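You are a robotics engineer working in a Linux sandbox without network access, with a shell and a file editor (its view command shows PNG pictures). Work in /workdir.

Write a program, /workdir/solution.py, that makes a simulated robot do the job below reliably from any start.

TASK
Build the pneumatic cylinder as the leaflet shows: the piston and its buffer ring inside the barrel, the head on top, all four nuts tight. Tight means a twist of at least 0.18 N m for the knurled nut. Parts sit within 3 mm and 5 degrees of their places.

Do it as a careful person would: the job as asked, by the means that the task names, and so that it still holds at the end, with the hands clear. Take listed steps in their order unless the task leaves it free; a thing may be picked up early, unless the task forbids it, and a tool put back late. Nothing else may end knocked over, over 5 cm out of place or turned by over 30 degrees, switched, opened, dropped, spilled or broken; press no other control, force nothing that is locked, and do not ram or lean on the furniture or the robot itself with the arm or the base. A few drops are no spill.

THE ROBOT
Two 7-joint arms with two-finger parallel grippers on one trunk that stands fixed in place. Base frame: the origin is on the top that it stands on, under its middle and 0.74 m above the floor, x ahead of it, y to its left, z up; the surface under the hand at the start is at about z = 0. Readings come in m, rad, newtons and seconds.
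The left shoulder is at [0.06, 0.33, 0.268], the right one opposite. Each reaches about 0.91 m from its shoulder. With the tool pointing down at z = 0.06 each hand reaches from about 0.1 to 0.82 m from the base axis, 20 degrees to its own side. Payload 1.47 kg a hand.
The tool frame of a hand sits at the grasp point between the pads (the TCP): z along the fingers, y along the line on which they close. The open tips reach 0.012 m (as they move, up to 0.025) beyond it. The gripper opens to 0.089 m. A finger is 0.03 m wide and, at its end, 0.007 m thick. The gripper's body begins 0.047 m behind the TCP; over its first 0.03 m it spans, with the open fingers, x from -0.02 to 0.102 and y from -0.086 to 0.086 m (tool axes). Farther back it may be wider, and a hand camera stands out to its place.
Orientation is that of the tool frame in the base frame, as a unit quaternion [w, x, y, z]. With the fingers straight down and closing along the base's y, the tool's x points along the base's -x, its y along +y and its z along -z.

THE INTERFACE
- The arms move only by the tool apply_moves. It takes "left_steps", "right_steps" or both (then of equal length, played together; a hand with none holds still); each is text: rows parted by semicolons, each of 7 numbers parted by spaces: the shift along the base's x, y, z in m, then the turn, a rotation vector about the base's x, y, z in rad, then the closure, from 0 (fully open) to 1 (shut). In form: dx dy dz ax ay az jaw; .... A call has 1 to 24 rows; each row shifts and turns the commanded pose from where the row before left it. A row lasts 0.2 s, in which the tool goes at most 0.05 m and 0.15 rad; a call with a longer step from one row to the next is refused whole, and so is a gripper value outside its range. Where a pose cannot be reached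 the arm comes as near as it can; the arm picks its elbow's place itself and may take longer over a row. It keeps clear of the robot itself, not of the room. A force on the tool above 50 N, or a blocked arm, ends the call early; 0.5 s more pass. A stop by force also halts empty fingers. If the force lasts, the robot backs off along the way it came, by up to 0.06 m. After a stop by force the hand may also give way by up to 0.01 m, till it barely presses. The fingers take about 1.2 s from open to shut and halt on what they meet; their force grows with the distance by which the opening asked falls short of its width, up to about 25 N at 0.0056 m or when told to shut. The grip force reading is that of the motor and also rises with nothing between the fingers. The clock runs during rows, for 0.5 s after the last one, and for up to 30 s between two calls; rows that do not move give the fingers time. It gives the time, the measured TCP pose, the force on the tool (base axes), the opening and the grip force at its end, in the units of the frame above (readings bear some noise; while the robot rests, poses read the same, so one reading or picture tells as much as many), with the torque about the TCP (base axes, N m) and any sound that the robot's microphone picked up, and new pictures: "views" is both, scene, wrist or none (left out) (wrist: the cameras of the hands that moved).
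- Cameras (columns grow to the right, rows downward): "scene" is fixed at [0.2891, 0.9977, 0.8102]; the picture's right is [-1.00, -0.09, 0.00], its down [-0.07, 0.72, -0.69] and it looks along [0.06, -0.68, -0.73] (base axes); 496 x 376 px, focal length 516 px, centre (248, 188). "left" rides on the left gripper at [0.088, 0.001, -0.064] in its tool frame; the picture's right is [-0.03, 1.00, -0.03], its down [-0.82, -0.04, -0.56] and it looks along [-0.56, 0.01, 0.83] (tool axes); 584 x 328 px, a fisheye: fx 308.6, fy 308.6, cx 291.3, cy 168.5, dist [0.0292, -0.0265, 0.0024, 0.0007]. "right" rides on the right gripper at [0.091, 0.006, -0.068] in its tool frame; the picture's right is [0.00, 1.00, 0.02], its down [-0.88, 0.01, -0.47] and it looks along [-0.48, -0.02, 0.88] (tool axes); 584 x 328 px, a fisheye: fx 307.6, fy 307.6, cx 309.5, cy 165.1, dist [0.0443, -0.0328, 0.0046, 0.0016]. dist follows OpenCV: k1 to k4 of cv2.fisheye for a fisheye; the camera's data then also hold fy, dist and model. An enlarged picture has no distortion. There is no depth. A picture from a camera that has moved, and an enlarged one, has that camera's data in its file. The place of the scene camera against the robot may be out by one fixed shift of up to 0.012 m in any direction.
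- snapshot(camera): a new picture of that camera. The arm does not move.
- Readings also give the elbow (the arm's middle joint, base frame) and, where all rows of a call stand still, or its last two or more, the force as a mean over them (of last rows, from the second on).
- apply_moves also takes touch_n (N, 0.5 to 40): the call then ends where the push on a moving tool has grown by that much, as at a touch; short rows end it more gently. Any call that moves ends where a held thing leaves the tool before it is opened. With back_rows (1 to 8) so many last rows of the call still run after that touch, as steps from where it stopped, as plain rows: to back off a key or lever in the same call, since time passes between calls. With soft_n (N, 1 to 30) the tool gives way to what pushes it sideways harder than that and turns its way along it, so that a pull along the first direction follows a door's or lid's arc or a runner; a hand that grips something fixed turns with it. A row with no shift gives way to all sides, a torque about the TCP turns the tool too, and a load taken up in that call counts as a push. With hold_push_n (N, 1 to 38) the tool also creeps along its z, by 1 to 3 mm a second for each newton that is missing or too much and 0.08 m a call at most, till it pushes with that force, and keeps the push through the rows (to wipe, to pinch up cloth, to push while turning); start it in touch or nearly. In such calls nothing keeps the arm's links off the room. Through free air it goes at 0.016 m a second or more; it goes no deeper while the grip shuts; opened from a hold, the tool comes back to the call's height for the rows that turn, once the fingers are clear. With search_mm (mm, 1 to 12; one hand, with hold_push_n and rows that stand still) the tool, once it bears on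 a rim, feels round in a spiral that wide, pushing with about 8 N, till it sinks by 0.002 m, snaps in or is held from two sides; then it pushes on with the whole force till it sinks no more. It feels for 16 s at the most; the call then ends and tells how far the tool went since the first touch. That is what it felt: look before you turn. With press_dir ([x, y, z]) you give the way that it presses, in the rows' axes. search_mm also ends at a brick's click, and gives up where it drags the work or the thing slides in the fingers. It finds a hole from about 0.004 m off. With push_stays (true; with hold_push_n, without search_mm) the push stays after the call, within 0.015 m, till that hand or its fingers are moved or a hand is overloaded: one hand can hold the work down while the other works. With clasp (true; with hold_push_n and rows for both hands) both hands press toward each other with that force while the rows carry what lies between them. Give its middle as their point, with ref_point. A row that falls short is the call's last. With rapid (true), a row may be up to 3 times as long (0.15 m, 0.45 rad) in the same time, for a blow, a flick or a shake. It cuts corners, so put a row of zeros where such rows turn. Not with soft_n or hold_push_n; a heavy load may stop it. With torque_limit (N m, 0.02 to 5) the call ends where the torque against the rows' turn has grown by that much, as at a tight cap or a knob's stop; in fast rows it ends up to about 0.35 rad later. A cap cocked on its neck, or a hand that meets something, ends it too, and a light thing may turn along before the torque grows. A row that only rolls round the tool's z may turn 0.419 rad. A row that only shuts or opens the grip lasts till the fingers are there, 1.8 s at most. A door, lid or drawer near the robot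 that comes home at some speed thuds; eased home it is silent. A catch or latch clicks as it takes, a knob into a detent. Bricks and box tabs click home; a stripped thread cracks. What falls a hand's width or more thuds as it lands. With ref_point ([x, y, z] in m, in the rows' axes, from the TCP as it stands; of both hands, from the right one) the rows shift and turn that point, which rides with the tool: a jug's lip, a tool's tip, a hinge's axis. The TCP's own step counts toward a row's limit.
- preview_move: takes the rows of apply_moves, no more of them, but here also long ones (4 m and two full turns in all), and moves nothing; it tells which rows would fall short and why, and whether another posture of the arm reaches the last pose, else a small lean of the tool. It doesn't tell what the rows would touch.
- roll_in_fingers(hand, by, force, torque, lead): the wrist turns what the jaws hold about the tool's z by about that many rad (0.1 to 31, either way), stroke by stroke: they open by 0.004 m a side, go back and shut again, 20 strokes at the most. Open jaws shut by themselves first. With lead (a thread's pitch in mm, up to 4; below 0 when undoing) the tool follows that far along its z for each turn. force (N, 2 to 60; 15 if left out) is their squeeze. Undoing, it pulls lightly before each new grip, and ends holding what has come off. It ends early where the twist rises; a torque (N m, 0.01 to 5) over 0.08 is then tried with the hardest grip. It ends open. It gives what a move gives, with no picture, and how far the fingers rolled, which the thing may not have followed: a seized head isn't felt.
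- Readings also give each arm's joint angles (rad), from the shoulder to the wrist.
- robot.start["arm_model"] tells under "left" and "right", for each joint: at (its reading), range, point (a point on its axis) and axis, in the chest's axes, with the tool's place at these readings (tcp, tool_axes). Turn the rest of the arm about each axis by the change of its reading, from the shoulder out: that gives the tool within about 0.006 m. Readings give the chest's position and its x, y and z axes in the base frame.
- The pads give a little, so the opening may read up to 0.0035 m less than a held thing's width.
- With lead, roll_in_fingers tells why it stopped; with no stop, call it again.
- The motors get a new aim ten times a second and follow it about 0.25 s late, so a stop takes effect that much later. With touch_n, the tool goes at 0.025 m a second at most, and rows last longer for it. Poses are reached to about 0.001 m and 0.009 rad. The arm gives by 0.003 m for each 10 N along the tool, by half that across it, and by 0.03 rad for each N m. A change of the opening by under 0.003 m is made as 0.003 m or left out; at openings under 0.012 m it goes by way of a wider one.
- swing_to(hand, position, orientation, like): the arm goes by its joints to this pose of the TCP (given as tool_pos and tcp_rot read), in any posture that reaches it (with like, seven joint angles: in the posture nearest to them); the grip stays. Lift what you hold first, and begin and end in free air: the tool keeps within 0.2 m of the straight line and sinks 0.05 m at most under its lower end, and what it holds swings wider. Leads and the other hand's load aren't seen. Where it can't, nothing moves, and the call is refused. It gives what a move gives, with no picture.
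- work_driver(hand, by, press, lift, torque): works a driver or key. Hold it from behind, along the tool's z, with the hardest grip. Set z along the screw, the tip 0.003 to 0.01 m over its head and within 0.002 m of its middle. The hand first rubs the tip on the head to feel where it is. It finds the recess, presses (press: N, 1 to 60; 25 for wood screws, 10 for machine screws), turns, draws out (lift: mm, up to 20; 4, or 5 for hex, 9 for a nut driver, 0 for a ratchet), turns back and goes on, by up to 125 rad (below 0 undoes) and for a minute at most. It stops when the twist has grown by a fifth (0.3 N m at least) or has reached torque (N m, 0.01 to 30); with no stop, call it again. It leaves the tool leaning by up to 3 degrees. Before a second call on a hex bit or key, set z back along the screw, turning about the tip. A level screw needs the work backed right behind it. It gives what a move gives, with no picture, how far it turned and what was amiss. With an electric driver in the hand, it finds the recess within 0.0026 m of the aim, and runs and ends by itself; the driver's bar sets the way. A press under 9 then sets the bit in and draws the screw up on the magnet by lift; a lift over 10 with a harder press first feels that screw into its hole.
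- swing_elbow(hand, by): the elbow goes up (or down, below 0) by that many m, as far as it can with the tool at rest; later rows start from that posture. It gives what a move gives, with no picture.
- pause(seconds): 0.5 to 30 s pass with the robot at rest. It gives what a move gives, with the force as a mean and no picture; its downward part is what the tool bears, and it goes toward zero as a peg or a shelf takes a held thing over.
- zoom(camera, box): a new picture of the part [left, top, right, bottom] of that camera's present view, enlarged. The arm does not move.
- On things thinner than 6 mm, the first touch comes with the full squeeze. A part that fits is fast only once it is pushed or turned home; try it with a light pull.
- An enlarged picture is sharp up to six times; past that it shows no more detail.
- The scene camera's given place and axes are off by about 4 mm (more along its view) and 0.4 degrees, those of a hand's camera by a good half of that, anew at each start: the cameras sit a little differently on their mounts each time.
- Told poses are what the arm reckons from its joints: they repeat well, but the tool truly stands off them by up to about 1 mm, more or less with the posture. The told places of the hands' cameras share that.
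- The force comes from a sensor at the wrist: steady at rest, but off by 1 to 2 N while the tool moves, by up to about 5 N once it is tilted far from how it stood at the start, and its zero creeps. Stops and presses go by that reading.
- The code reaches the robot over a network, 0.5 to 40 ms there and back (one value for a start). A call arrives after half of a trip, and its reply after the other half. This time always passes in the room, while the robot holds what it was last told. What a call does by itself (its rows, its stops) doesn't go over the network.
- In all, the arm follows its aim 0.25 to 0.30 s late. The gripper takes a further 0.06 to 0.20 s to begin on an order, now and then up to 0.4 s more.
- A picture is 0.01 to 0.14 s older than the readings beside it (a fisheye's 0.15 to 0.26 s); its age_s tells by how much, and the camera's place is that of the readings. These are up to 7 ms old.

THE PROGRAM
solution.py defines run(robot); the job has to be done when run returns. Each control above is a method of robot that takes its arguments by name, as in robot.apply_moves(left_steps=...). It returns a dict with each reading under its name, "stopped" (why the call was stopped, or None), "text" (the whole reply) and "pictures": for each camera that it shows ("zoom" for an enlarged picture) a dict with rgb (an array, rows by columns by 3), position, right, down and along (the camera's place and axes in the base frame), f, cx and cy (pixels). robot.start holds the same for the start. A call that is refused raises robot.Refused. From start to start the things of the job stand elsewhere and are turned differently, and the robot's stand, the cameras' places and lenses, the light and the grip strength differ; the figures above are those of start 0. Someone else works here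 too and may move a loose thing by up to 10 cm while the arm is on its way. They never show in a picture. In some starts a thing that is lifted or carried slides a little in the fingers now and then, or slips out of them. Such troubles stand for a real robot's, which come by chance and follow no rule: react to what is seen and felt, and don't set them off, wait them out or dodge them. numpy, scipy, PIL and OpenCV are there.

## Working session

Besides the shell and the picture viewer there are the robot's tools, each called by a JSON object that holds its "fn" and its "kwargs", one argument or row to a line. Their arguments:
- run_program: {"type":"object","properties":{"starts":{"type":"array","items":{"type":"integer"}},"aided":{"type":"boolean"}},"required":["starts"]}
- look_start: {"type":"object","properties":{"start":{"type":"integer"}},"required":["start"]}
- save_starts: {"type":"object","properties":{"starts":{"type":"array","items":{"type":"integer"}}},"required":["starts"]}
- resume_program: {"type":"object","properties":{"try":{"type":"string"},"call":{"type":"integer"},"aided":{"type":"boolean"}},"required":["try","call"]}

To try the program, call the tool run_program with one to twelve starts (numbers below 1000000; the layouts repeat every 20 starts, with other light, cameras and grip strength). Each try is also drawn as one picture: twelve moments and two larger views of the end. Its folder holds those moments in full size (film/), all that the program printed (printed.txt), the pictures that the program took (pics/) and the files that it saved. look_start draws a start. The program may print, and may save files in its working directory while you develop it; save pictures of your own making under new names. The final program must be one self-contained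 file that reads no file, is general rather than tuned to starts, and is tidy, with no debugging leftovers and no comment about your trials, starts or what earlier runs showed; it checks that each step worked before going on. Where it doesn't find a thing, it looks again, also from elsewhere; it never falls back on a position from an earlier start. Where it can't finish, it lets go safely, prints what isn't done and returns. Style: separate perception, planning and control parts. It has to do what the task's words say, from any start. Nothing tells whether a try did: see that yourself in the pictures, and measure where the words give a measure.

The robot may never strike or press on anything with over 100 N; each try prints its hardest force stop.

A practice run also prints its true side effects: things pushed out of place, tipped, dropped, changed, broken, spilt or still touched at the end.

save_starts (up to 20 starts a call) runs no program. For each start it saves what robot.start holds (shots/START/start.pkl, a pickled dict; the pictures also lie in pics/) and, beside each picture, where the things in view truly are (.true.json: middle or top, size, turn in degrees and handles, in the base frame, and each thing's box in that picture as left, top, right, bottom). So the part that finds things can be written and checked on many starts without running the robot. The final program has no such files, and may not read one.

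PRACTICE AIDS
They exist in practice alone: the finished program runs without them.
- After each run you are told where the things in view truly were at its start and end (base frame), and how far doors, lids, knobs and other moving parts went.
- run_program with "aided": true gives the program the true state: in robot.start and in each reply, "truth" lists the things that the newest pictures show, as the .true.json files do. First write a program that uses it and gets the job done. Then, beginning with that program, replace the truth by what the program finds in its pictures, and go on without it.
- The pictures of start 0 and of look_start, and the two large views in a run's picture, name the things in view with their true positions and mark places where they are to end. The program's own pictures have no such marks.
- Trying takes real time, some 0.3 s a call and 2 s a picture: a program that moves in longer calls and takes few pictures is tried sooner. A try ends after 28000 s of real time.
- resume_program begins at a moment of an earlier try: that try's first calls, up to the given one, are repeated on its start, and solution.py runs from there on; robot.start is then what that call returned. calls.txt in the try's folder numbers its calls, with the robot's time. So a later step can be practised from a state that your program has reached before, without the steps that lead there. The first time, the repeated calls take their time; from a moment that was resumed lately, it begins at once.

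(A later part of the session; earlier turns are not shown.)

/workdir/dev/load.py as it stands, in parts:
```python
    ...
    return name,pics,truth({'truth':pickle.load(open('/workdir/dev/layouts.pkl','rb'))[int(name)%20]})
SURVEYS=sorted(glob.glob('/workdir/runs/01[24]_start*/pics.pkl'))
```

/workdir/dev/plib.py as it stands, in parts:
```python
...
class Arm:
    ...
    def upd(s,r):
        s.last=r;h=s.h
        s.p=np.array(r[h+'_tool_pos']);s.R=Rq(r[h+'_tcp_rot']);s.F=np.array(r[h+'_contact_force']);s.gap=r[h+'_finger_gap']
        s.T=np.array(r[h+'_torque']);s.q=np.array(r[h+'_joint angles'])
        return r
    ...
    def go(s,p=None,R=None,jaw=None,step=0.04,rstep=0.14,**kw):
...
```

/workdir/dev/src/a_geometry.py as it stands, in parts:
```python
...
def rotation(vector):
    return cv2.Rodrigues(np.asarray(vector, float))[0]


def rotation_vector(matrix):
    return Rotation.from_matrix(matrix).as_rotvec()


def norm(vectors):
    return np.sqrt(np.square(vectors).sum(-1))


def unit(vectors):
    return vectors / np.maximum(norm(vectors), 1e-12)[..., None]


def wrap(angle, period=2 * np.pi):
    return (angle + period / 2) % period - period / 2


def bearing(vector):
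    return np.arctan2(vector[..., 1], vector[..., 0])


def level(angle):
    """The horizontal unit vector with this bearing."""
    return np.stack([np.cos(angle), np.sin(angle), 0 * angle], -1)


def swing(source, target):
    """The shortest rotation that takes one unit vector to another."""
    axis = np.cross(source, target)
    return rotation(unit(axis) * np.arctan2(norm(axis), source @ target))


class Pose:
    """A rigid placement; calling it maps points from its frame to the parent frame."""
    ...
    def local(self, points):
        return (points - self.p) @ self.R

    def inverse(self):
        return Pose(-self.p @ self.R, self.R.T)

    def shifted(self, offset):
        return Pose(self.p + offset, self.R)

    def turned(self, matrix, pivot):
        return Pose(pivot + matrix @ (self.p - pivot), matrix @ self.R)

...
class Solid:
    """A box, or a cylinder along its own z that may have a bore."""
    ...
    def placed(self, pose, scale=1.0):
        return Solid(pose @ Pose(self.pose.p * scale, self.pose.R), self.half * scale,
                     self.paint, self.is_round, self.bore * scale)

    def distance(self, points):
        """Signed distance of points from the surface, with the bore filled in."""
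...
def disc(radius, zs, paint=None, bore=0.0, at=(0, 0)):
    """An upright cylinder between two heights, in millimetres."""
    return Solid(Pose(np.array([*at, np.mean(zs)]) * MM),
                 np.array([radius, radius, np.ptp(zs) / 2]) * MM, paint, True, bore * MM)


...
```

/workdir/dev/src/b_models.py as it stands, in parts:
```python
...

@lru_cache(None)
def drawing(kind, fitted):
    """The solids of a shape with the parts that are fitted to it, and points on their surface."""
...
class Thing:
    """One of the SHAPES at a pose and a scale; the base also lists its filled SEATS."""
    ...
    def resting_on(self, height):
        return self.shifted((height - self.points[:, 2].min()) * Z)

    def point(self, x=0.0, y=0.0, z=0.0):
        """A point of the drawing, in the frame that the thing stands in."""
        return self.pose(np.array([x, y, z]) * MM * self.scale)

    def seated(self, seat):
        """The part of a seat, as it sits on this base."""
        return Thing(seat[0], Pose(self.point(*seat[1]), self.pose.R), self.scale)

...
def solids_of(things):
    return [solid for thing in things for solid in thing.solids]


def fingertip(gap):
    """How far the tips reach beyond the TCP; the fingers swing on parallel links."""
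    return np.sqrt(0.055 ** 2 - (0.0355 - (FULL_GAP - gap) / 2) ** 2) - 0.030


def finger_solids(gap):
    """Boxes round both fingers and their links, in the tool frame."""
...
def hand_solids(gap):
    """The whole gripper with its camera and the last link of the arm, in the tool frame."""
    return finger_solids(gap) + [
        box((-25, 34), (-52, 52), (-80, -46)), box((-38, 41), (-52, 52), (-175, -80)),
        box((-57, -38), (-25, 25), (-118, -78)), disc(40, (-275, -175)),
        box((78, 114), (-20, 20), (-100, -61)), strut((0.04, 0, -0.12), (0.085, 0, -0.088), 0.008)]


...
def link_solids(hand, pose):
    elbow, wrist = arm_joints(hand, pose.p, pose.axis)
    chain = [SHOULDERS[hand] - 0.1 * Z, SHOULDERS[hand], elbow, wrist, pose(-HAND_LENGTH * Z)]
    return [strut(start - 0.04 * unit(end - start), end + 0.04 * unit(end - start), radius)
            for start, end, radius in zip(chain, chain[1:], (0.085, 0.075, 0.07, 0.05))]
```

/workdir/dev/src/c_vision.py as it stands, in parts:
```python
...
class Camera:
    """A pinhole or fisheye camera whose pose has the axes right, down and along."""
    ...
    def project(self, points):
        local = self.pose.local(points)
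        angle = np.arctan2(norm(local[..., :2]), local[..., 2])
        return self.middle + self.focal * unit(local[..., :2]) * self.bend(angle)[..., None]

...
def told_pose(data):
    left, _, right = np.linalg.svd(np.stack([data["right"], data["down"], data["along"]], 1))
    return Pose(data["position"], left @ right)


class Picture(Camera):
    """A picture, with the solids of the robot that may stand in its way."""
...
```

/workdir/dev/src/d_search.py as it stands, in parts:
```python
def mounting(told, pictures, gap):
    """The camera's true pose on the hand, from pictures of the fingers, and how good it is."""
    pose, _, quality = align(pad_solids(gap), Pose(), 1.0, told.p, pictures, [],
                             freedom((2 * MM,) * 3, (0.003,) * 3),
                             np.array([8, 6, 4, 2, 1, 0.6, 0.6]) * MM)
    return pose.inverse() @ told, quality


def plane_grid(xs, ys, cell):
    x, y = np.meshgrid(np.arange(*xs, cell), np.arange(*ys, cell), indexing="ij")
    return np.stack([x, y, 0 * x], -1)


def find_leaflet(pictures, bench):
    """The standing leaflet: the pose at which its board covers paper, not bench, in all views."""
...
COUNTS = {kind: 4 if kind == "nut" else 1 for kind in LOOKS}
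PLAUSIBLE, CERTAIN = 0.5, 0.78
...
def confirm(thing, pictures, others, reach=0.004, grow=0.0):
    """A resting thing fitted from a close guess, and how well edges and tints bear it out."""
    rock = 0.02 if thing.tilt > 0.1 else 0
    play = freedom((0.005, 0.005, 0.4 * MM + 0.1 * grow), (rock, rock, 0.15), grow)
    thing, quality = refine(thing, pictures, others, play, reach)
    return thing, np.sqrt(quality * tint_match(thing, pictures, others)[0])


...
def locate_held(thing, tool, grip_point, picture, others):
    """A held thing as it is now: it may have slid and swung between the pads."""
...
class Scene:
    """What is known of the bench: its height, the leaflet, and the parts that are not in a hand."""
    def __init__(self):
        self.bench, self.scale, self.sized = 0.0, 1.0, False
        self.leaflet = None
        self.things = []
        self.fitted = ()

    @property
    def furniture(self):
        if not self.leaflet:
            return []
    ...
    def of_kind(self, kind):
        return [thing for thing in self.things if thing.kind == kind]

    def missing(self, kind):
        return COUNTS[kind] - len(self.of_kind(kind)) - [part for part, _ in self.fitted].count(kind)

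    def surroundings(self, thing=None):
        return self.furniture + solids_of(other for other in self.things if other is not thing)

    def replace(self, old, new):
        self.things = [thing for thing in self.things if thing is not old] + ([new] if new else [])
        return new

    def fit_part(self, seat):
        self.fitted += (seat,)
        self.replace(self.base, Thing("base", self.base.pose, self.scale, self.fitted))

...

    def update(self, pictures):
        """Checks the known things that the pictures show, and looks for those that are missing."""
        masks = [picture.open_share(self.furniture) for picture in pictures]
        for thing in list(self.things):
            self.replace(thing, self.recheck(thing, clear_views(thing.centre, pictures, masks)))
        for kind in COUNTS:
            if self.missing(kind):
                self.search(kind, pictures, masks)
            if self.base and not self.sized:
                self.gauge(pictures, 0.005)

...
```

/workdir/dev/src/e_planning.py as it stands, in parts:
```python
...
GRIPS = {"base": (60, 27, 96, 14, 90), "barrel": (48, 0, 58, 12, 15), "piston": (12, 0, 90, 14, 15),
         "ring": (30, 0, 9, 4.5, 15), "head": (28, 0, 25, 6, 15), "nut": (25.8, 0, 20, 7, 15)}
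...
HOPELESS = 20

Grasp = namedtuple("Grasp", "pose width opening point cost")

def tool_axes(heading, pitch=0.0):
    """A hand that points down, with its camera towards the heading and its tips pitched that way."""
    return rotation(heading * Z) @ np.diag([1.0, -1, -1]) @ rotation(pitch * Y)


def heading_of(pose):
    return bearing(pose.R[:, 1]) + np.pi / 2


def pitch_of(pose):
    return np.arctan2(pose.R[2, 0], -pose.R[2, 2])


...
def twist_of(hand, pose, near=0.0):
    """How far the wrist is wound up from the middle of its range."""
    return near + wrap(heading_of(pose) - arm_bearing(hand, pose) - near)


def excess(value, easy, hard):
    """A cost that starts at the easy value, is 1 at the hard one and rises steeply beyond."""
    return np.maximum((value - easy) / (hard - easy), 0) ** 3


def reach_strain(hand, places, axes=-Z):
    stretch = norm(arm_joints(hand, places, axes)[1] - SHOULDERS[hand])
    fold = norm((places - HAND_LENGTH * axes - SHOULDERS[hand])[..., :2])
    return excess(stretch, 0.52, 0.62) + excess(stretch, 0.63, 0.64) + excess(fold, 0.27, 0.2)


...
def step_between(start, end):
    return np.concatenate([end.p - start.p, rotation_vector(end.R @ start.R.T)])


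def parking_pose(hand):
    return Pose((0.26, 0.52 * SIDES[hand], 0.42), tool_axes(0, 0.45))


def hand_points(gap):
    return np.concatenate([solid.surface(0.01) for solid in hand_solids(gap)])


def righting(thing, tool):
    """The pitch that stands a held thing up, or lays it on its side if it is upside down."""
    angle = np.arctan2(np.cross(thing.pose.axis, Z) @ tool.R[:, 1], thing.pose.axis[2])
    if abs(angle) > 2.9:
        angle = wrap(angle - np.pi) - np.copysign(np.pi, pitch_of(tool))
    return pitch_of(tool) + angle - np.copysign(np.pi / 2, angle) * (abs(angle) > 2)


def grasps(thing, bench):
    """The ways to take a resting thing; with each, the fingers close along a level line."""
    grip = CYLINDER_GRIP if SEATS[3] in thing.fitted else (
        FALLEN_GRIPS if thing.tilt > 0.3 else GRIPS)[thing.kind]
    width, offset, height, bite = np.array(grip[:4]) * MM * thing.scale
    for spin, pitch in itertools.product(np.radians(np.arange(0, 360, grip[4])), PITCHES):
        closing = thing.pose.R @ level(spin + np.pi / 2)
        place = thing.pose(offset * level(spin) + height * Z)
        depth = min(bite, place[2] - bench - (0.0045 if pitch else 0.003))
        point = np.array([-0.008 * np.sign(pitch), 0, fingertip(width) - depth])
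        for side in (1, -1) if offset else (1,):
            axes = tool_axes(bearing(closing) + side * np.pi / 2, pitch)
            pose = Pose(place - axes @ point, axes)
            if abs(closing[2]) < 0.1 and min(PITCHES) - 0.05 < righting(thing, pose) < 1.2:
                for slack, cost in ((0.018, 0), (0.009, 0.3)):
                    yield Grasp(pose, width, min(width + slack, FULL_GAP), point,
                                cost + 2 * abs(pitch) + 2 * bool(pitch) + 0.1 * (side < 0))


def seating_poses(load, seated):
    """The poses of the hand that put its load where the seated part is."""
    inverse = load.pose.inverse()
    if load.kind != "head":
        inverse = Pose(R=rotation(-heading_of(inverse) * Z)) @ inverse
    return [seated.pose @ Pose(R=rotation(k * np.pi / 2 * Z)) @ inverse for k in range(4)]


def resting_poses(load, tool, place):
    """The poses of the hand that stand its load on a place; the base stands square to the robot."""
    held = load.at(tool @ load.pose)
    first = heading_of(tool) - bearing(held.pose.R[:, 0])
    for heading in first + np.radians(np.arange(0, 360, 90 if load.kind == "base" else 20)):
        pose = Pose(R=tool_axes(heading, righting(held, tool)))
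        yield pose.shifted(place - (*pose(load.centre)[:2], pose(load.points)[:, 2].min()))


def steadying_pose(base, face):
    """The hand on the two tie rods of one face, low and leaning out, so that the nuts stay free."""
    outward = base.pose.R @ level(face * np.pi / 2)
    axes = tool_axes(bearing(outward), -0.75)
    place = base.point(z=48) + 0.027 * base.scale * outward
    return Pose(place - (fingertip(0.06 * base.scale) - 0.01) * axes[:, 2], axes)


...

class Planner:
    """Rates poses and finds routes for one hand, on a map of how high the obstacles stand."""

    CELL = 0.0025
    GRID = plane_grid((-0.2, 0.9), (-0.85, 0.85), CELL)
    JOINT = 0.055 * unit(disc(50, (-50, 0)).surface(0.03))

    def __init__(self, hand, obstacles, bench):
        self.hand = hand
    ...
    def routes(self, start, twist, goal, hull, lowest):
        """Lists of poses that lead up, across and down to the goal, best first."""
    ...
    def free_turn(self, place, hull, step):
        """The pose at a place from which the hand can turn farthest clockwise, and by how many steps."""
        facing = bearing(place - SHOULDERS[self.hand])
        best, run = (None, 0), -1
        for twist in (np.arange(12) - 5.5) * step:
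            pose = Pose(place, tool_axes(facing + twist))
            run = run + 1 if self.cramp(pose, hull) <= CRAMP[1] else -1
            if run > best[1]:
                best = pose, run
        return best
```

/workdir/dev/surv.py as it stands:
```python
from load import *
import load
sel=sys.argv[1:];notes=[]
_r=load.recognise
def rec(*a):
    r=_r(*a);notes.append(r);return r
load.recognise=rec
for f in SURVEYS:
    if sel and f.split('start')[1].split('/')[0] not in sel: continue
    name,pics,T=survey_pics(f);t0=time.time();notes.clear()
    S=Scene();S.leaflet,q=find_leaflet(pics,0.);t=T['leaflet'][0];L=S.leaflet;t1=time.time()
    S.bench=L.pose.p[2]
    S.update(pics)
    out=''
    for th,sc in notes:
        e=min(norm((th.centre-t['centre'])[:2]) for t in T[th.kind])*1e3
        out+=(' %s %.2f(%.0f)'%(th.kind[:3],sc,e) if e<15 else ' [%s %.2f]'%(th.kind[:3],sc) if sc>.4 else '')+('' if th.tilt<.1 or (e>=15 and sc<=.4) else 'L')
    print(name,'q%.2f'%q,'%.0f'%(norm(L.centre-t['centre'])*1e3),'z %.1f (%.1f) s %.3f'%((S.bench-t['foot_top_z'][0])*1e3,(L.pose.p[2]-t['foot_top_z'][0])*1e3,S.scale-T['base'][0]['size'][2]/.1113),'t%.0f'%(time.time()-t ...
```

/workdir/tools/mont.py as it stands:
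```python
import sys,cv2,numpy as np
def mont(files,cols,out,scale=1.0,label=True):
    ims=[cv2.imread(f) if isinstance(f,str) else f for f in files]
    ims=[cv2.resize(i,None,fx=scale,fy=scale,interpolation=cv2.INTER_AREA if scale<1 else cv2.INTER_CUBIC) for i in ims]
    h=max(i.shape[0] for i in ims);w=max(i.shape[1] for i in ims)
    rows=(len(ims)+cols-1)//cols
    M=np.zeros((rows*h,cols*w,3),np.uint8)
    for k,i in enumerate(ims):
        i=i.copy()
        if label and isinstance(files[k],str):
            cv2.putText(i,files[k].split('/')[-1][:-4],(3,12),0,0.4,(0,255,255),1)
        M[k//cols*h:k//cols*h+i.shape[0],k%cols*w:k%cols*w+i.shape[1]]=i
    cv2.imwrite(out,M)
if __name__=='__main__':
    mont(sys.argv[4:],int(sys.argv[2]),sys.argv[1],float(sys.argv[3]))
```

```bash
cd /workdir && python - <<'E'
import re
f='dev/src/e_planning.py';s=open(f).read()
a=s.index('def resting_poses');b=s.index('class Planner')
s=s[:a]+'''def steadying_pose(base, scale, face):
    """The hand on the two tie rods of one face, low and leaning out, so that the nuts stay free."""
    outward = base.R @ level(face * np.pi / 2)
    axes = tool_axes(bearing(outward), -0.75)
    place = base.p + (0.027 * outward + 0.048 * Z) * scale
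    return Pose(place - (fingertip(0.06 * scale) - 0.01) * axes[:, 2], axes)


def beyond(face, seats):
    """The nut seats on the far side of the cylinder from a face."""
    return [seat for seat in seats if level(face * np.pi / 2) @ seat[1] < 0]


def place_costs(places, thing, scene):
    """How awkward places on the bench are for work on the thing with either hand."""
    def room(solids, height):
        return np.min([solid.distance(places + height * Z) for solid in solids], 0)

    footprint = 0.065 * thing.scale if thing.kind == "base" else min(thing.radius, 0.05)
    return (sum(reach_strain(hand, places + 0.2 * Z) for hand in SIDES)
            + excess(room(scene.surroundings(thing) + TRUNK, 0.01) - footprint, 0.07, 0.035)
            + excess(room(scene.furniture + TRUNK, 0.22), 0.19, 0.13)
            + 2 * norm(places[..., :2] - (0.28, 0)))


def free_places(thing, scene, count):
    """The best places to put a thing down, with their costs."""
    places = plane_grid((0.1, 0.5), (-0.3, 0.301), 0.015).reshape(-1, 3) + scene.bench * Z
    costs = place_costs(places, thing, scene)
    return [(costs[k], places[k]) for k in np.argsort(costs)[:count]]


def resting_poses(load, tool, scene):
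    """Poses of the hand that stand its load on a free place, with their costs."""
    pitch = righting(load.at(tool @ load.pose), tool)
    for (cost, place), k in itertools.product(free_places(load, scene, 25), range(18)):
        pose = Pose(R=tool_axes(k * np.pi / 9, pitch))
        yield cost, pose.shifted(place - (*pose(load.centre)[:2], pose(load.points)[:, 2].min()))


def stations(base, scene, planners, loose):
    """Poses for the base at which both hands can work on it and steady it, with their costs."""
    hull = hand_points(0.08)
    yaws = np.arange(20) * np.pi / 10
    for cost, place in free_places(base, scene, 100):
        poses = [Pose(place, rotation(yaw * Z)) for yaw in yaws]
        holds = [min(5, *(planner.cost(steadying_pose(pose, base.scale, 0), hull)
                          for planner in planners)) for pose in poses]
        for k, pose in enumerate(poses):
            faces = [holds[(k + 5 * face) % 20] * len(beyond(face, loose)) for face in range(4)]
            yield cost + min(sum(faces[::2]), sum(faces[1::2])) / len(loose) / 2, pose


'''+s[b:]
open(f,'w').write(s)
f='dev/src/d_search.py';s=open(f).read()
s=s.replace('''        self.fitted = ()

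    @property
    def furniture''','''        self.fitted = ()
        self.in_hand = None

    @property
    def furniture''')
s=s.replace('''        return COUNTS[kind] - len(self.of_kind(kind)) - [part for part, _ in self.fitted].count(kind)''','''        elsewhere = [part for part, _ in self.fitted] + [self.in_hand]
        return COUNTS[kind] - len(self.of_kind(kind)) - elsewhere.count(kind)''')
open(f,'w').write(s)
E
cat > dev/src/f_control.py <<'E'
# ======================================================================================
# Control
# ======================================================================================

STILL = np.zeros(6)
ROLL = 0.415


class Mishap(Exception):
    """A step that did not go as planned."""


def split(step, stride):
    """A shift and turn cut into equal rows."""
    count = int(np.ceil(max(norm(step[:3]) / stride, norm(step[3:]) / 0.14) - 1e-3))
    return [step / max(count, 1)] * count


class Arm:
    """One arm with its gripper and camera; both arms share the robot's latest readings."""

    def __init__(self, robot, hand, readings):
        self.robot, self.hand, self.readings = robot, hand, readings
        self.opening = FULL_GAP
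        self.load = self.grasp = None
        self.way_out = None
        self.lens = robot.start["pictures"][hand]
        self.told_mount = self.pose.inverse() @ told_pose(self.lens)
        self.mount_error = Pose()

    def reading(self, name):
        return np.array(self.readings[f"{self.hand}_{name}"])

    @property
    def pose(self):
        axes = Rotation.from_quat(np.roll(self.reading("tcp_rot"), -1)).as_matrix()
        return Pose(self.reading("tool_pos"), axes)

    @property
    def gap(self):
        return float(self.reading("finger_gap"))

    @property
    def twist(self):
        return SIDES[self.hand] * self.reading("joint angles")[6]

    @property
    def held(self):
        return self.load.at(self.pose @ self.load.pose)

    @property
    def hull(self):
        """Points on the hand and its load, with room for the fingers to let go."""
        if not self.load:
            return hand_points(self.gap)
        return np.concatenate([hand_points(min(self.gap + 0.008, FULL_GAP)), self.load.points])

    def solids_at(self, pose):
        return link_solids(self.hand, pose) + [solid.placed(pose) for solid in hand_solids(self.gap)]

    def rows(self, steps, openings):
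        return {f"{self.hand}_steps": ";".join(
            " ".join(f"{value:.6f}" for value in (*step, 1 - min(opening / FULL_GAP, 1)))
            for step, opening in zip(steps, openings))}

    def play(self, steps, openings=None, **options):
        """Runs the rows, and tells whether something stopped them."""
        openings = openings or [self.opening] * len(steps)
        for first in range(0, len(steps), 24):
            rows = self.rows(steps[first:first + 24], openings[first:])
            self.readings.update(self.robot.apply_moves(**rows, **options))
            self.opening = openings[-1]
            if self.load and self.gap < self.grasp.width - 0.005:
                kind, self.load = self.load.kind, None
                raise Mishap(f"the {kind} slipped out of the fingers")
            if self.readings["stopped"]:
                return True
        return False

    def legs(self, poses):
        return [step_between(*pair) for pair in zip([self.pose] + poses, poses)]

    def can_follow(self, poses):
        reply = self.robot.preview_move(**self.rows(self.legs(poses), itertools.repeat(self.opening)))
        return "fall short" not in reply["text"]

    def follow(self, route):
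        """Goes along a route, with a short rest at its two sharp corners and at its end."""
        up, *across, down = (split(leg, 0.03 if self.load else 0.045) for leg in self.legs(route))
        stopped = self.play(up + [STILL] + sum(across, []) + [STILL] + down + [STILL])
        error = step_between(self.pose, route[-1])
        if stopped or norm(error[:3]) > 0.006 or norm(error[3:]) > 0.05:
            raise Mishap(f"the {self.hand} arm was held up on its way")

    def settle(self, target, point=(0, 0, 0)):
        """Brings a point of the hand onto its place as exactly as the arm's coarse steps allow."""
        for _ in range(3):
            turn = step_between(self.pose, target)[3:]
            turn *= abs(turn) > 0.0058
            shift = target(point) - self.pose.turned(rotation(turn), self.pose.p)(point)
            shift *= abs(shift) > np.array([0.65, 0.65, 1.5]) * MM
            self.play(split(np.concatenate([shift, turn]), 0.02))

    def shift(self, offset):
        self.play(split(np.append(offset, STILL[3:]), 0.025) + [STILL])

    def feel(self, offset, force):
        """Moves by the offset, slowly at the end, and tells whether it touched something."""
        way = np.append(unit(offset), STILL[3:])
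        slow = min(norm(offset), 0.006)
        return self.play(split(way * (norm(offset) - slow), 0.005) + split(way * slow, 0.0012),
                         touch_n=force)

    def lower_to(self, target, force, overshoot=0.0):
        """Feels its way straight down, and tells how far above the target it ends."""
        self.feel((target.p[2] - overshoot - self.pose.p[2]) * Z, force)
        return self.pose.p[2] - target.p[2]

    def set_opening(self, opening):
        if abs(opening - self.opening) > MM:
            self.play([STILL], [opening])

    def shut_on(self, width):
        """Shuts the fingers, and tells whether something of that width is between them."""
        self.set_opening(0)
        return -0.004 < self.gap - width < 0.0025

    def let_go(self):
        self.load = None
        if not self.opening:
            self.set_opening(self.gap + 0.007)

    def withdraw(self):
        """Leaves a narrow place the way it came in."""
        if self.way_out:
            end, way = self.way_out
            self.way_out = None
            self.shift(max((end - self.pose.p) @ way, 0) * way)

    def stroke(self, back, forth, opening, height, torque):
        """Takes a new grip on a nut and turns it clockwise; tells whether the torque stopped it."""
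        sag = height - self.pose.p[2] + 0.0003 * self.reading("contact_force")[2]
        regrip = [np.append(sag * Z, STILL[3:])] * (abs(sag) > MM) + self.rolls(back, ROLL)
        turn = self.rolls(-forth, ROLL)
        if not regrip:
            return self.play(turn, torque_limit=torque)
        return self.play([STILL] + regrip + [STILL] + turn,
                         [opening] * (len(regrip) + 1) + [0] * (len(turn) + 1), torque_limit=torque)

    @staticmethod
    def rolls(angle, stride):
        count = int(np.ceil(abs(angle) / stride - 1e-3))
        return [np.append(STILL[:3], angle / max(count, 1) * Z)] * count

    def snapshot(self):
        return self.robot.snapshot(camera=self.hand)["pictures"][self.hand]

    def zoom(self, point, radius):
        """An enlarged picture of a ball round a point."""
        camera = Camera(self.lens, self.pose @ self.told_mount)
        half = camera.focal * np.arctan2(radius, norm(point - camera.pose.p))
        middle = np.clip(camera.project(point), 10, camera.size - 10)
        corners = np.clip([middle - half, middle + half], 0, camera.size).astype(int)
        return self.robot.zoom(camera=self.hand, box=corners.ravel().tolist())["pictures"]["zoom"]

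    def calibrate(self):
        """Finds from the open fingers how the camera truly sits on the hand."""
        data = self.zoom(self.pose.p, 0.064)
        told = self.pose.inverse() @ told_pose(data)
        true, quality = mounting(told, [Picture(data, told, [])], self.gap)
        if quality > PLAUSIBLE:
            self.mount_error = told.inverse() @ true
        return quality > PLAUSIBLE + 0.2


E
cat > dev/src/g_job.py <<'E'
# ======================================================================================
# The job
# ======================================================================================

# Rounds of places (x, y to the hand's own side, pitch) from which the hands look at the bench.
SURVEYS = (((0.34, 0.52, 0.35), (0.42, 0.22, 0.5), (0.30, 0.15, 0.15)),
           ((0.20, 0.60, 0.25), (0.48, 0.48, 0.6), (0.37, 0.14, 0.0)))
SURVEY_HEIGHT = 0.42
NUT_SEATS = SEATS[4:]
NUT_GRIP_HEIGHT = 121.2
RING_RELEASE_HEIGHT = 91
RUN_DOWN, SNUG, TIGHT = 36.0, 0.12, 0.27
PATIENCE = 12

# A pose for a hand, the pose in free air from which it is reached, and what it is for.
Option = namedtuple("Option", "cost arm pose entry purpose", defaults=[None])


class Job:
    def __init__(self, robot):
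        readings = dict(robot.start)
        self.robot = robot
        self.arms = [Arm(robot, hand, readings) for hand in SIDES]
        self.scene = Scene()
        self.loose = list(NUT_SEATS)

    # ---- Getting about ----

    def other(self, arm):
        return self.arms[arm is self.arms[0]]

    def planner(self, arm, obstacles, parked=True):
        """A planner for one arm, with the other arm parked or where it is now."""
        other = self.other(arm)
        robot = other.solids_at(parking_pose(other.hand) if parked else other.pose) + TRUNK + [
            disc(115, (190, 345), at=SHOULDERS[other.hand][:2] / MM)]
        return Planner(arm.hand, obstacles + robot, self.scene.bench)

    def travel(self, arm, goal, then=None):
        """Takes a hand to the goal, if it can get there and on to a further pose."""
        lowest = min(arm.pose.p[2], goal.p[2])
        if not arm.load:
            lowest = max(lowest, self.scene.bench + 0.185 if self.scene.leaflet else SURVEY_HEIGHT)
        planner = self.planner(arm, self.scene.surroundings(), parked=False)
        for route in planner.routes(arm.pose, arm.twist, goal, arm.hull, lowest)[:9:2]:
            if arm.can_follow(route + [then or goal]):
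                arm.follow(route)
                return True
        return False

    def park(self, arm):
        goal = parking_pose(arm.hand)
        if norm(step_between(arm.pose, goal)) > 0.03 and not self.travel(arm, goal):
            raise Mishap(f"the {arm.hand} arm finds no way back")

    def approach(self, options, aim):
        """Brings a hand to the entry of the best option that is in reach."""
        options, failed = [option for option in options if option.cost < HOPELESS], []
        while options and len(failed) < 15:
            option = min(options, key=lambda option: option.cost + sum(
                option.arm is miss.arm and np.trace(option.pose.R.T @ miss.pose.R) > 2.85
                for miss in failed))
            if not self.other(option.arm).way_out:
                self.park(self.other(option.arm))
            if isinstance(option.purpose, Grasp):
                option.arm.set_opening(option.purpose.opening)
            if self.travel(option.arm, option.entry, option.pose):
                option.arm.way_out = option.entry.p, unit(option.entry.p - option.pose.p)
                return option
            failed.append(option)
            options = [other for other in options if other is not option]
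        raise Mishap(f"no hand can reach {aim}")

    # ---- Looking ----

    def picture(self, arm, data):
        other = self.other(arm)
        robot = (TRUNK + other.solids_at(other.pose) + link_solids(arm.hand, arm.pose)
                 + [solid.placed(arm.pose) for solid in finger_solids(arm.gap)])
        return Picture(data, told_pose(data) @ arm.mount_error, robot)

    def close_up(self, arm, thing):
        return self.picture(arm, arm.zoom(thing.centre, thing.radius + 0.012))

    def overviews(self):
        """A wide picture from each hand, in which a part that is held counts as the robot."""
        held = [arm.held for arm in self.arms if arm.load]
        self.scene.in_hand = held[0].kind if held else None
        pictures = [self.picture(arm, arm.snapshot()) for arm in self.arms]
        for picture in pictures:
            picture.robot_solids += [Solid(solid.pose, solid.half + 0.004) for solid in solids_of(held)]
        return pictures

    def survey(self, views):
        """Looks over the whole bench from above with both hands."""
        pictures, uncalibrated = [], [] if self.scene.leaflet else list(self.arms)
        for x, y, pitch in views:
            for arm in sorted(self.arms, key=lambda arm: -SIDES[arm.hand] * arm.pose.p[1]):
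                if not arm.load:
                    self.travel(arm, Pose((x, y * SIDES[arm.hand], SURVEY_HEIGHT), tool_axes(0, pitch)))
            uncalibrated = [arm for arm in uncalibrated if not arm.calibrate()]
            pictures += self.overviews()
        if not self.scene.leaflet:
            self.scene.leaflet, _ = find_leaflet(pictures, self.scene.bench)
            self.scene.bench = self.scene.leaflet.pose.p[2]
        self.scene.update(pictures)

    def take_stock(self, kind):
        """Searches the bench if any part is unaccounted for; one of this kind has to turn up."""
        for views in SURVEYS:
            if any(map(self.scene.missing, COUNTS)):
                self.survey(views)
        for wanted in (kind, "base"):
            if not self.scene.of_kind(wanted) and wanted != self.scene.in_hand:
                raise Mishap(f"the {wanted} is nowhere to be seen")

    def locate(self, arm, thing):
        """Measures where a thing under the hand stands."""
        others = self.scene.surroundings(thing) + (arm.held.solids if arm.load else [])
        seen, score = confirm(thing, [self.close_up(arm, thing)], others, 0.006)
        if score < PLAUSIBLE:
            self.scene.replace(thing, None)
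            raise Mishap(f"the {thing.kind} is not where it was")
        return self.scene.replace(thing, seen)

    def views_of_base(self, count):
        """Close pictures of the base from different sides."""
        base, options, pictures = self.scene.base, [], []
        for arm in self.arms:
            planner, hull = self.planner(arm, self.scene.surroundings()), arm.hull
            for k, back, height in itertools.product(range(12), (0.02, 0.1), (0.2, 0.28)):
                pose = Pose(base.pose.p + back * level(k * np.pi / 6) + height * Z,
                            tool_axes(k * np.pi / 6))
                cost = planner.cost(pose, hull) + 5 * (back + height) + norm(pose.p - arm.pose.p)
                options.append(Option(cost, arm, pose, pose))
        for _ in range(count):
            view = self.approach(options, "a place from which to see the base")
            view.arm.way_out = None
            pictures.append(self.close_up(view.arm, base))
            options = [option._replace(cost=option.cost + (option.arm is not view.arm)
                                       + 4 * max(option.pose.R[:, 0] @ view.pose.R[:, 0], 0))
                       for option in options]
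        return pictures

    def gauge(self):
        """Measures the base closely, which gives the bench's height and the size of the kit."""
        self.take_stock("base")
        if not self.scene.gauge(self.views_of_base(3), 0.006):
            raise Mishap("the base is not where it was")
        return True

    def check_load(self, arm):
        """Measures how the part sits in the fingers."""
        held, quality = locate_held(arm.held, arm.pose, arm.pose(arm.grasp.point),
                                    self.close_up(arm, arm.held), self.scene.surroundings())
        if quality > 0.35:
            arm.load = held.at(arm.pose.inverse() @ held.pose)

    # ---- Handling parts ----

    def pick(self, kind):
        """Picks up a part of this kind, unless a hand has it already, and gives that arm."""
        self.take_stock(kind)
        for arm in self.arms:
            if arm.load:
                return arm
        options = []
        for thing, arm in itertools.product(self.scene.of_kind(kind), self.arms):
            planner = self.planner(arm, self.scene.surroundings(thing))
            effort = norm(thing.centre - arm.pose.p) + min(
                reach_strain(arm.hand, self.scene.base.point(z=200)), 3)
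            for grasp in grasps(thing, self.scene.bench):
                cost = grasp.cost + effort + planner.cost(grasp.pose, hand_points(grasp.opening))
                rise = thing.points[:, 2].max() + 0.055 - grasp.pose.p[2]
                options.append(Option(cost, arm, grasp.pose, grasp.pose.shifted(rise * Z), grasp))
        _, arm, pose, entry, grasp = self.approach(options, f"the {kind}")
        thing = self.locate(arm, grasp.thing)
        self.scene.update(self.overviews(), keep=thing)
        drift = thing.pose @ grasp.thing.pose.inverse()
        pose = Pose(R=tool_axes(heading_of(drift @ pose), pitch_of(pose)))
        pose = pose.shifted(drift(grasp.pose(grasp.point)) - pose(grasp.point))
        arm.settle(pose.shifted((entry.p[2] - pose.p[2]) * Z))
        if arm.lower_to(pose, 5) > 0.002:
            raise Mishap(f"the fingers met something on the way down to the {kind}")
        if not arm.shut_on(grasp.width):
            arm.set_opening(grasp.opening)
            raise Mishap(f"the fingers missed the {kind}")
        centring = -arm.pose.local(pose(grasp.point))[1] * Y
        arm.load, arm.grasp = thing.at((arm.pose.inverse() @ thing.pose).shifted(centring)), grasp
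        self.scene.replace(thing, None)
        self.scene.in_hand = kind
        arm.shift(0.015 * Z)
        return arm

    def set_down(self, arm):
        """Stands the part in the hand on a place where both hands can get at it."""
        self.check_load(arm)
        if arm.load.kind == "base":
            planners = [self.planner(each, self.scene.furniture) for each in self.arms]
            poses = [(cost, pose @ arm.load.pose.inverse())
                     for cost, pose in stations(arm.load, self.scene, planners, self.loose)]
        else:
            poses = resting_poses(arm.load, arm.pose, self.scene)
        planner, hull = self.planner(arm, self.scene.surroundings()), arm.hull
        option = self.approach(
            [Option(cost + planner.cost(pose.shifted(2 * MM * Z), hull)
                    + norm(step_between(arm.pose, pose) * (2, 2, 0, 0, 0, 0.1)),
                    arm, pose, pose.shifted(0.022 * Z)) for cost, pose in poses], "a free place")
        arm.lower_to(option.pose, 5, 0.004)
        thing = arm.held
        if thing.tilt < 0.2:
            thing = thing.at(thing.pose.turned(swing(thing.pose.axis, Z), thing.pose.p))
        arm.let_go()
        self.scene.in_hand = None
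        thing = self.scene.replace(None, thing.resting_on(self.scene.bench))
        arm.way_out = (thing.points[:, 2].max() + 0.055) * Z, Z
        arm.withdraw()
        self.locate(arm, thing)

    def station_base(self):
        """Moves the base to where both hands can work on it, if it doesn't stand so already."""
        self.take_stock("base")
        base = self.scene.base
        if place_costs(base.pose.p, base, self.scene) > free_places(base, self.scene, 1)[0][0] + 1.5:
            self.set_down(self.pick("base"))
        return True

    def fit(self, seat):
        """Fetches a part and puts it on its seat; tells whether it is there."""
        kind = seat[0]
        arm = self.pick(kind)
        if (arm.held.tilt > 0.3 or abs(righting(arm.held, arm.pose)) > 0.15
                or reach_strain(arm.hand, self.scene.base.point(z=200)) > 6):
            self.set_down(arm)
            return False
        release = (kind, (0, 0, RING_RELEASE_HEIGHT)) if kind == "ring" else seat
        base = self.scene.base
        rise = (base.points[:, 2].max() + 0.021 - base.point(*release[1])[2]) * Z
        planner, hull = self.planner(arm, self.scene.surroundings(base)), arm.hull
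        option = self.approach(
            [Option(planner.cost(pose, hull) + 0.1 * norm(step_between(arm.pose, pose)[3:])
                    - 0.3 * (kind == "nut") * twist_of(arm.hand, pose), arm, pose, pose.shifted(rise))
             for pose in seating_poses(arm.load, base.seated(release))], "the base")
        self.check_load(arm)
        base = self.locate(arm, base)
        pose = min(seating_poses(arm.load, base.seated(release)),
                   key=lambda pose: norm(step_between(pose, option.pose)))
        arm.settle(pose.shifted(rise - 0.008 * Z), arm.load.pose.p)
        if arm.lower_to(pose, 4 if kind == "nut" else 7, 0 if kind == "ring" else 0.003) > (
                0.0095 if kind == "nut" else 0.0025):
            raise Mishap(f"the {kind} did not go down onto its seat")
        if kind == "nut":
            arm.stroke(0, min(arm.twist + 2.4, 4), 0, arm.pose.p[2], SNUG)
        arm.let_go()
        self.scene.in_hand = None
        self.scene.fit_part(seat)
        arm.withdraw()
        self.locate(arm, self.scene.base)
        return True

    # ---- Screwing ----

    def screw(self, arms, seat, angle, torque):
        """Turns a nut by an angle, stroke by stroke; tells whether it reached the torque first."""
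        def grip_place():
            return self.scene.base.point(*seat[1][:2], NUT_GRIP_HEIGHT) + fingertip(width) * Z

        width = GRIPS["nut"][0] * MM * self.scene.scale
        opening, options = width + 0.0055, []
        for arm in arms:
            planner = self.planner(arm, self.scene.surroundings(self.scene.base), len(arms) > 1)
            pose, steps = planner.free_turn(grip_place(), hand_points(opening), ROLL)
            if steps:
                cost = reach_strain(arm.hand, pose.p) + 10 / steps + 2 * norm(pose.p - arm.pose.p)
                options.append(Option(cost, arm, pose, pose.shifted(0.04 * Z), steps * ROLL))
        _, arm, pose, entry, sweep = self.approach(options, "the nut")
        arm.set_opening(opening)
        self.locate(arm, self.scene.base)
        pose = Pose(grip_place(), pose.R)
        arm.settle(pose.shifted(0.022 * Z))
        if arm.lower_to(pose, 4) > 0.002 or not arm.shut_on(width):
            raise Mishap("the fingers missed the nut")
        back, reached = 0, False
        while angle > 0 and not reached:
            reached = arm.stroke(back, sweep, opening, pose.p[2], torque)
            back = np.pi + wrap(heading_of(pose) - heading_of(arm.pose) - np.pi + 0.5) - 0.5
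            angle -= back
            if abs(arm.gap - width) > 0.003:
                raise Mishap("the fingers lost the nut")
        arm.let_go()
        arm.withdraw()
        return reached

    def run_down(self, seat):
        self.take_stock("base")
        self.screw(self.arms, seat, RUN_DOWN, SNUG)
        return True

    def steadying_options(self):
        base, options = self.scene.base, []
        for arm in self.arms:
            planner = self.planner(arm, self.scene.surroundings(base))
            for face in range(4):
                pose, nuts = steadying_pose(base.pose, base.scale, face), beyond(face, self.loose)
                if nuts:
                    cost = (planner.cost(pose, hand_points(0.08)) + 2 - len(nuts)
                            + reach_strain(self.other(arm).hand, base.point(z=180)))
                    options.append(Option(cost, arm, pose, pose.shifted(-0.08 * pose.axis), nuts))
        return options

    def tighten(self):
        """Steadies the cylinder with one hand while the other tightens the nuts on its far side."""
        self.take_stock("base")
        if min(option.cost for option in self.steadying_options()) > 3:
            self.set_down(self.pick("base"))
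        base, score = confirm(self.scene.base, self.views_of_base(1), self.scene.furniture, 0.008)
        if score < PLAUSIBLE:
            raise Mishap("the cylinder is not where it was")
        self.scene.replace(self.scene.base, base)
        width = 0.06 * base.scale
        _, arm, pose, entry, nuts = self.approach(self.steadying_options(), "the tie rods")
        arm.set_opening(width + 0.014)
        arm.settle(entry)
        if arm.feel(pose.p - entry.p, 6) or not arm.shut_on(width):
            raise Mishap("the fingers missed the tie rods")
        for seat in nuts:
            if not self.screw([self.other(arm)], seat, 40, TIGHT):
                raise Mishap("a nut does not come tight")
            self.loose.remove(seat)
        self.park(self.other(arm))
        arm.set_opening(width + 0.014)
        arm.withdraw()
        return not self.loose

    # ---- The whole job ----

    def recover(self):
        """Brings the hands back into free air after a mishap, and looks at how things stand."""
        for arm in sorted(self.arms, key=lambda arm: -arm.pose.p[2]):
            if not arm.load:
                arm.let_go()
            arm.withdraw()
        self.scene.update(self.overviews())

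    def persist(self, step, *arguments):
        """Repeats a step until it tells that it is done."""
        for _ in range(PATIENCE):
            try:
                if step(*arguments):
                    return
            except Mishap as mishap:
                print(f"Trying again: {mishap}.")
                self.recover()
        raise Mishap("it failed too often")

    def build(self):
        self.persist(self.gauge)
        self.persist(self.station_base)
        for seat in SEATS:
            self.persist(self.fit, seat)
            if seat in NUT_SEATS:
                self.persist(self.run_down, seat)
        self.persist(self.tighten)
        self.views_of_base(2)
        for arm in self.arms:
            self.park(arm)


def run(robot):
    job = Job(robot)
    try:
        job.build()
    except Mishap as mishap:
        print(f"Not finished: {mishap}.")
E
python - <<'E'
f='/workdir/dev/src/e_planning.py';s=open(f).read()
s=s.replace('"pose width opening point cost"','"thing pose width opening point cost"').replace("yield Grasp(pose, width,","yield Grasp(thing, pose, width,").replace("def hand_points(gap):","@lru_cache(None)\ndef hand_points(gap):")
s=s.replace("for twist in (np.arange(12) - 5.5) * step:","for twist in np.arange(-5, 6) * step:")
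open(f,'w').write(s)
f='/workdir/dev/src/d_search.py';s=open(f).read()
s=s.replace('''    def update(self, pictures):''','''    def update(self, pictures, keep=None):''').replace("        for thing in list(self.things):\n","        for thing in [thing for thing in self.things if thing is not keep]:\n")
open(f,'w').write(s)
E
sed -i 's/^SURVEYS=/SURVEY_FILES=/' dev/load.py; sed -i 's/in SURVEYS/in SURVEY_FILES/' dev/surv.py; ls runs/014_start100/pics | head; cat runs/014_start100/calls.txt | head -20; cat runs/014_start100/pics/0*9_zoom.json
```

```text
000_left.json
000_left.png
000_right.json
000_right.png
000_scene.json
000_scene.png
010_left.json
010_left.png
011_zoom.json
011_zoom.png
1 1.2 s apply_moves
2 3.4 s apply_moves
3 4.5 s apply_moves
4 6.7 s apply_moves
5 7.9 s apply_moves
6 12.3 s apply_moves
7 13.3 s pause
8 13.4 s snapshot
9 13.4 s zoom
10 13.4 s snapshot
11 13.5 s zoom
12 15.8 s apply_moves
13 18.8 s apply_moves
14 19.8 s pause
15 19.8 s snapshot
16 19.9 s zoom
17 19.9 s snapshot
18 20.0 s zoom
19 21.4 s apply_moves
20 22.7 s apply_moves
{"position": [0.465, 0.2235, 0.5174], "right": [0.0793, -0.9963, 0.0333], "down": [-0.9904, -0.0749, 0.1165], "along": [-0.1136, -0.0422, -0.9927], "f": 393.8, "cx": 318.4, "cy": 210.0, "age_s": 0.237}
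```

```bash
cd /workdir && cat > dev/state.py <<'E'
def _p(p): return (p.p.tolist(),p.R.tolist())
def _P(p): return Pose(p[0],np.array(p[1]))
def _t(t): return t and (t.kind,_p(t.pose),float(t.scale),[SEATS.index(s) for s in t.fitted])
def _T(t): return t and Thing(t[0],_P(t[1]),t[2],tuple(SEATS[k] for k in t[3]))
def get_state(job):
    S=job.scene
    return dict(bench=float(S.bench),scale=float(S.scale),sized=S.sized,leaflet=_t(S.leaflet),things=[_t(t) for t in S.things],fitted=[SEATS.index(s) for s in S.fitted],in_hand=S.in_hand,loose=[SEATS.index(s) for s in job.loose],
      arms=[dict(opening=float(a.opening),load=_t(a.load),grasp=a.grasp and (float(a.grasp.width),a.grasp.point.tolist()),way_out=a.way_out and [w.tolist() for w in a.way_out],told=_p(a.told_mount),err=_p(a.mount_error),
        lens={k:(np.array(v).tolist()) for k,v in a.lens.items() if k!='rgb'}) for a in job.arms])
def set_state(robot,st):
    start=dict(robot.start);start['pictures']={h:dict(a['lens'],rgb=np.zeros((328,584,3))) for h,a in zip(SIDES,st['arms'])}
    robot.start=start;job=Job(robot);S=job.scene
    S.bench,S.scale,S.sized,S.in_hand=st['bench'],st['scale'],st['sized'],st['in_hand'];S.leaflet=_T(st['leaflet']);S.things=[_T(t) for t in st['things']];S.fitted=tuple(SEATS[k] for k in st['fitted']);job.loose=[SEATS[k] for k in st['loose']]
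    for a,s in zip(job.arms,st['arms']):
        a.opening=s['opening'];a.load=_T(s['load']);a.grasp=s['grasp'] and Grasp(None,None,s['grasp'][0],None,np.array(s['grasp'][1]),0);a.way_out=s['way_out'] and tuple(map(np.array,s['way_out']));a.told_mount=_P(s['told']);a.mount_error=_P(s['err'])
    return job
def tstr(t): return '%s[%.1f %.1f %.1f y%.1f t%.1f]'%(t.kind,*(t.pose.p*1e3),np.degrees(bearing(t.pose.R[:,0])),np.degrees(t.tilt)) if t else 'None'
E
cat > dev/wrap.py <<'E'
import pickle,traceback,time,builtins
np.set_printoptions(precision=3,suppress=True,linewidth=200)
class Rec:
    def __init__(s,robot):
        s.r=robot;s.start=robot.start;s.Refused=robot.Refused;s.calls=[];s.job=None;s.t=robot.start.get('t',0);s.f=open('log.txt','w');s.marks=[];s.n0=FIRST
    def log(s,*a): print('%d %.0f'%(len(s.calls)+s.n0,s.t),*a,file=s.f,flush=True)
    def __getattr__(s,name):
        def call(**kw):
            r=getattr(s.r,name)(**kw);s.t=r.get('t',s.t)
            e=dict(name=name,kw=kw,reply={k:v for k,v in r.items() if k!='pictures'},pics={k:{a:b for a,b in p.items() if a!='rgb'} for k,p in r.get('pictures',{}).items()})
            if e['pics'] and s.job: e['state']=get_state(s.job);e['readings']={k:v for k,v in s.job.arms[0].readings.items() if k not in('pictures','truth','text')}
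            s.calls.append(e)
            if name=='apply_moves':
                h='left' if 'left_steps' in kw else 'right';rows=np.array([list(map(float,x.split())) for x in kw[h+'_steps'].split(';')]);P=Pose(r[h+'_tool_pos'],Rotation.from_quat(np.roll(r[h+'_tcp_rot'],-1)).as_matrix())
                s.log('   mv',h[0],len(rows),'d %.1f %.1f %.1f'%tuple(rows[:,:3].sum(0)*1e3),*['%s=%s'%kv for kv in kw.items() if 'steps' not in kv[0]],'-> %.1f %.1f %.1f h%.3f p%.3f'%(*(P.p*1e3),wrap(heading_of(P)),pitch_of(P)),'j7 %.2f'%r[h+'_joint angles'][6],'F',*r[h+'_contact_force'],'T',r[h+'_torque'][2],'g %.1f'%(r[h+'_finger_gap']*1e3),'STOP '+r['stopped'][:110] if r['stopped'] else '','REACH' if 'out of reach' in r['text'] else '',*['NOTE '+l[:150] for l in r['text'].split('\n') if not l.startswith(('left','right','chest','t:','stopped'))])
            elif name=='preview_move' and 'short' in r['text']: s.log('   PREVIEW',r['text'][:230])
            return r
        return call
def _trace(rec):
    G=globals();depth=[0]
    def wrapf(owner,name,fmt,quiet=False):
        f=G[name] if owner is None else getattr(owner,name)
        def g(*a,**k):
            depth[0]+=quiet
            try: r=f(*a,**k)
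            finally: depth[0]-=quiet
            if not depth[0]:
                m=fmt(a,r)
                if m: rec.log('  '+name,m)
            return r
        G.__setitem__(name,g) if owner is None else setattr(owner,name,g)
    def d(a,b): return 'moved %.1f %.1f %.1f'%tuple((b.pose.p-a.pose.p)*1e3)
    wrapf(None,'confirm',lambda a,r:'%s %s score %.2f'%(tstr(r[0]),d(a[0],r[0]),r[1]))
    wrapf(None,'recognise',lambda a,r:'%s score %.2f'%(tstr(r[0]),r[1]),True)
    wrapf(None,'locate_held',lambda a,r:'%s slid %s turn %s q %.2f'%(a[0].kind,np.round((r[0].pose.p-a[0].pose.p)@a[1].R*1e3,1),np.round(np.degrees(rotation_vector(r[0].pose.R@a[0].pose.R.T)@a[1].R),1),r[1]))
    wrapf(None,'mounting',lambda a,r:'q %.2f'%r[1])
    wrapf(Scene,'recheck',lambda a,r:'GONE '+tstr(a[1]) if r is None else 'CHANGED %s %s'%(tstr(r),d(a[1],r)) if norm(r.pose.p-a[1].pose.p)>.004 else '',True)
    wrapf(Scene,'gauge',lambda a,r:'%s bench %.1f scale %.4f %s'%(r,a[0].bench*1e3,a[0].scale,tstr(a[0].base)))
    wrapf(Job,'approach',lambda a,r:'%s: %s cost %.2f pitch %.2f'%(a[2],r.arm.hand,r.cost,pitch_of(r.pose)))
    def enter(name):
        f=getattr(Job,name)
        def g(self,*a,**k):
            rec.log('>',name,*[x for x in a if isinstance(x,(str,float))],*[SEATS.index(x) for x in a if isinstance(x,tuple) and x in SEATS]);rec.marks.append((len(rec.calls)+rec.n0,name,get_state(self)))
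            try: return f(self,*a,**k)
            except Mishap as m:
                if not hasattr(m,'seen'): m.seen=1;rec.log('MISHAP',m)
                raise
        setattr(Job,name,g)
    for n in TRACED:
        if hasattr(Job,n): enter(n)
    init=Job.__init__
    def i2(self,robot): init(self,robot);rec.job=self
    Job.__init__=i2
TRACED='gauge station_base fit run_down tighten survey set_down screw recover inspect'.split()
_run=run
def run(robot):
    rec=Rec(robot);_trace(rec);t0=time.time()
    try: main(rec)
    except Exception: print(traceback.format_exc()[-900:])
    finally:
        rec.log('END cpu %.0f real %.0f'%(time.process_time(),time.time()-t0))
        pickle.dump(dict(calls=rec.calls,marks=rec.marks,first=FIRST,truth0=robot.start.get('truth')),open('rec.pkl','wb'))
def main(rec): _run(rec)
E
cat > dev/build.py <<'E'
"""build.py final | dev [main.py] [run call]"""
import sys,glob,pickle
src=''.join(open(f).read() for f in sorted(glob.glob('/workdir/dev/src/*.py')))
if sys.argv[1]!='final':
    src+='\n'+open('/workdir/dev/state.py').read()+'FIRST=%d\n'%(int(sys.argv[4]) if len(sys.argv)>4 else 0)+open('/workdir/dev/wrap.py').read()
    if len(sys.argv)>4:
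        R=pickle.load(open('/workdir/runs/%s/rec.pkl'%sys.argv[3],'rb'));n=int(sys.argv[4])
        st=[m[2] for m in R['marks'] if m[0]==n] or [R['calls'][n-1-R['first']]['state']]
        src+='STATE=%r\n'%st[0]
    if len(sys.argv)>2: src+=open(sys.argv[2]).read()
open('/workdir/solution.py','w').write(src);compile(src,'s','exec');print(src.count('\n'),'lines')
E
cat > dev/m1.py <<'E'
def main(rec):
    global PATIENCE
    PATIENCE=3
    job=Job(rec);job.persist(job.gauge);job.persist(job.station_base)
    for seat in SEATS[:2]: job.persist(job.fit,seat)
E
python dev/build.py dev dev/m1.py; python -m pyflakes solution.py 2>&1 | head
```

```text
1780 lines
python3.13: No module named pyflakes
```

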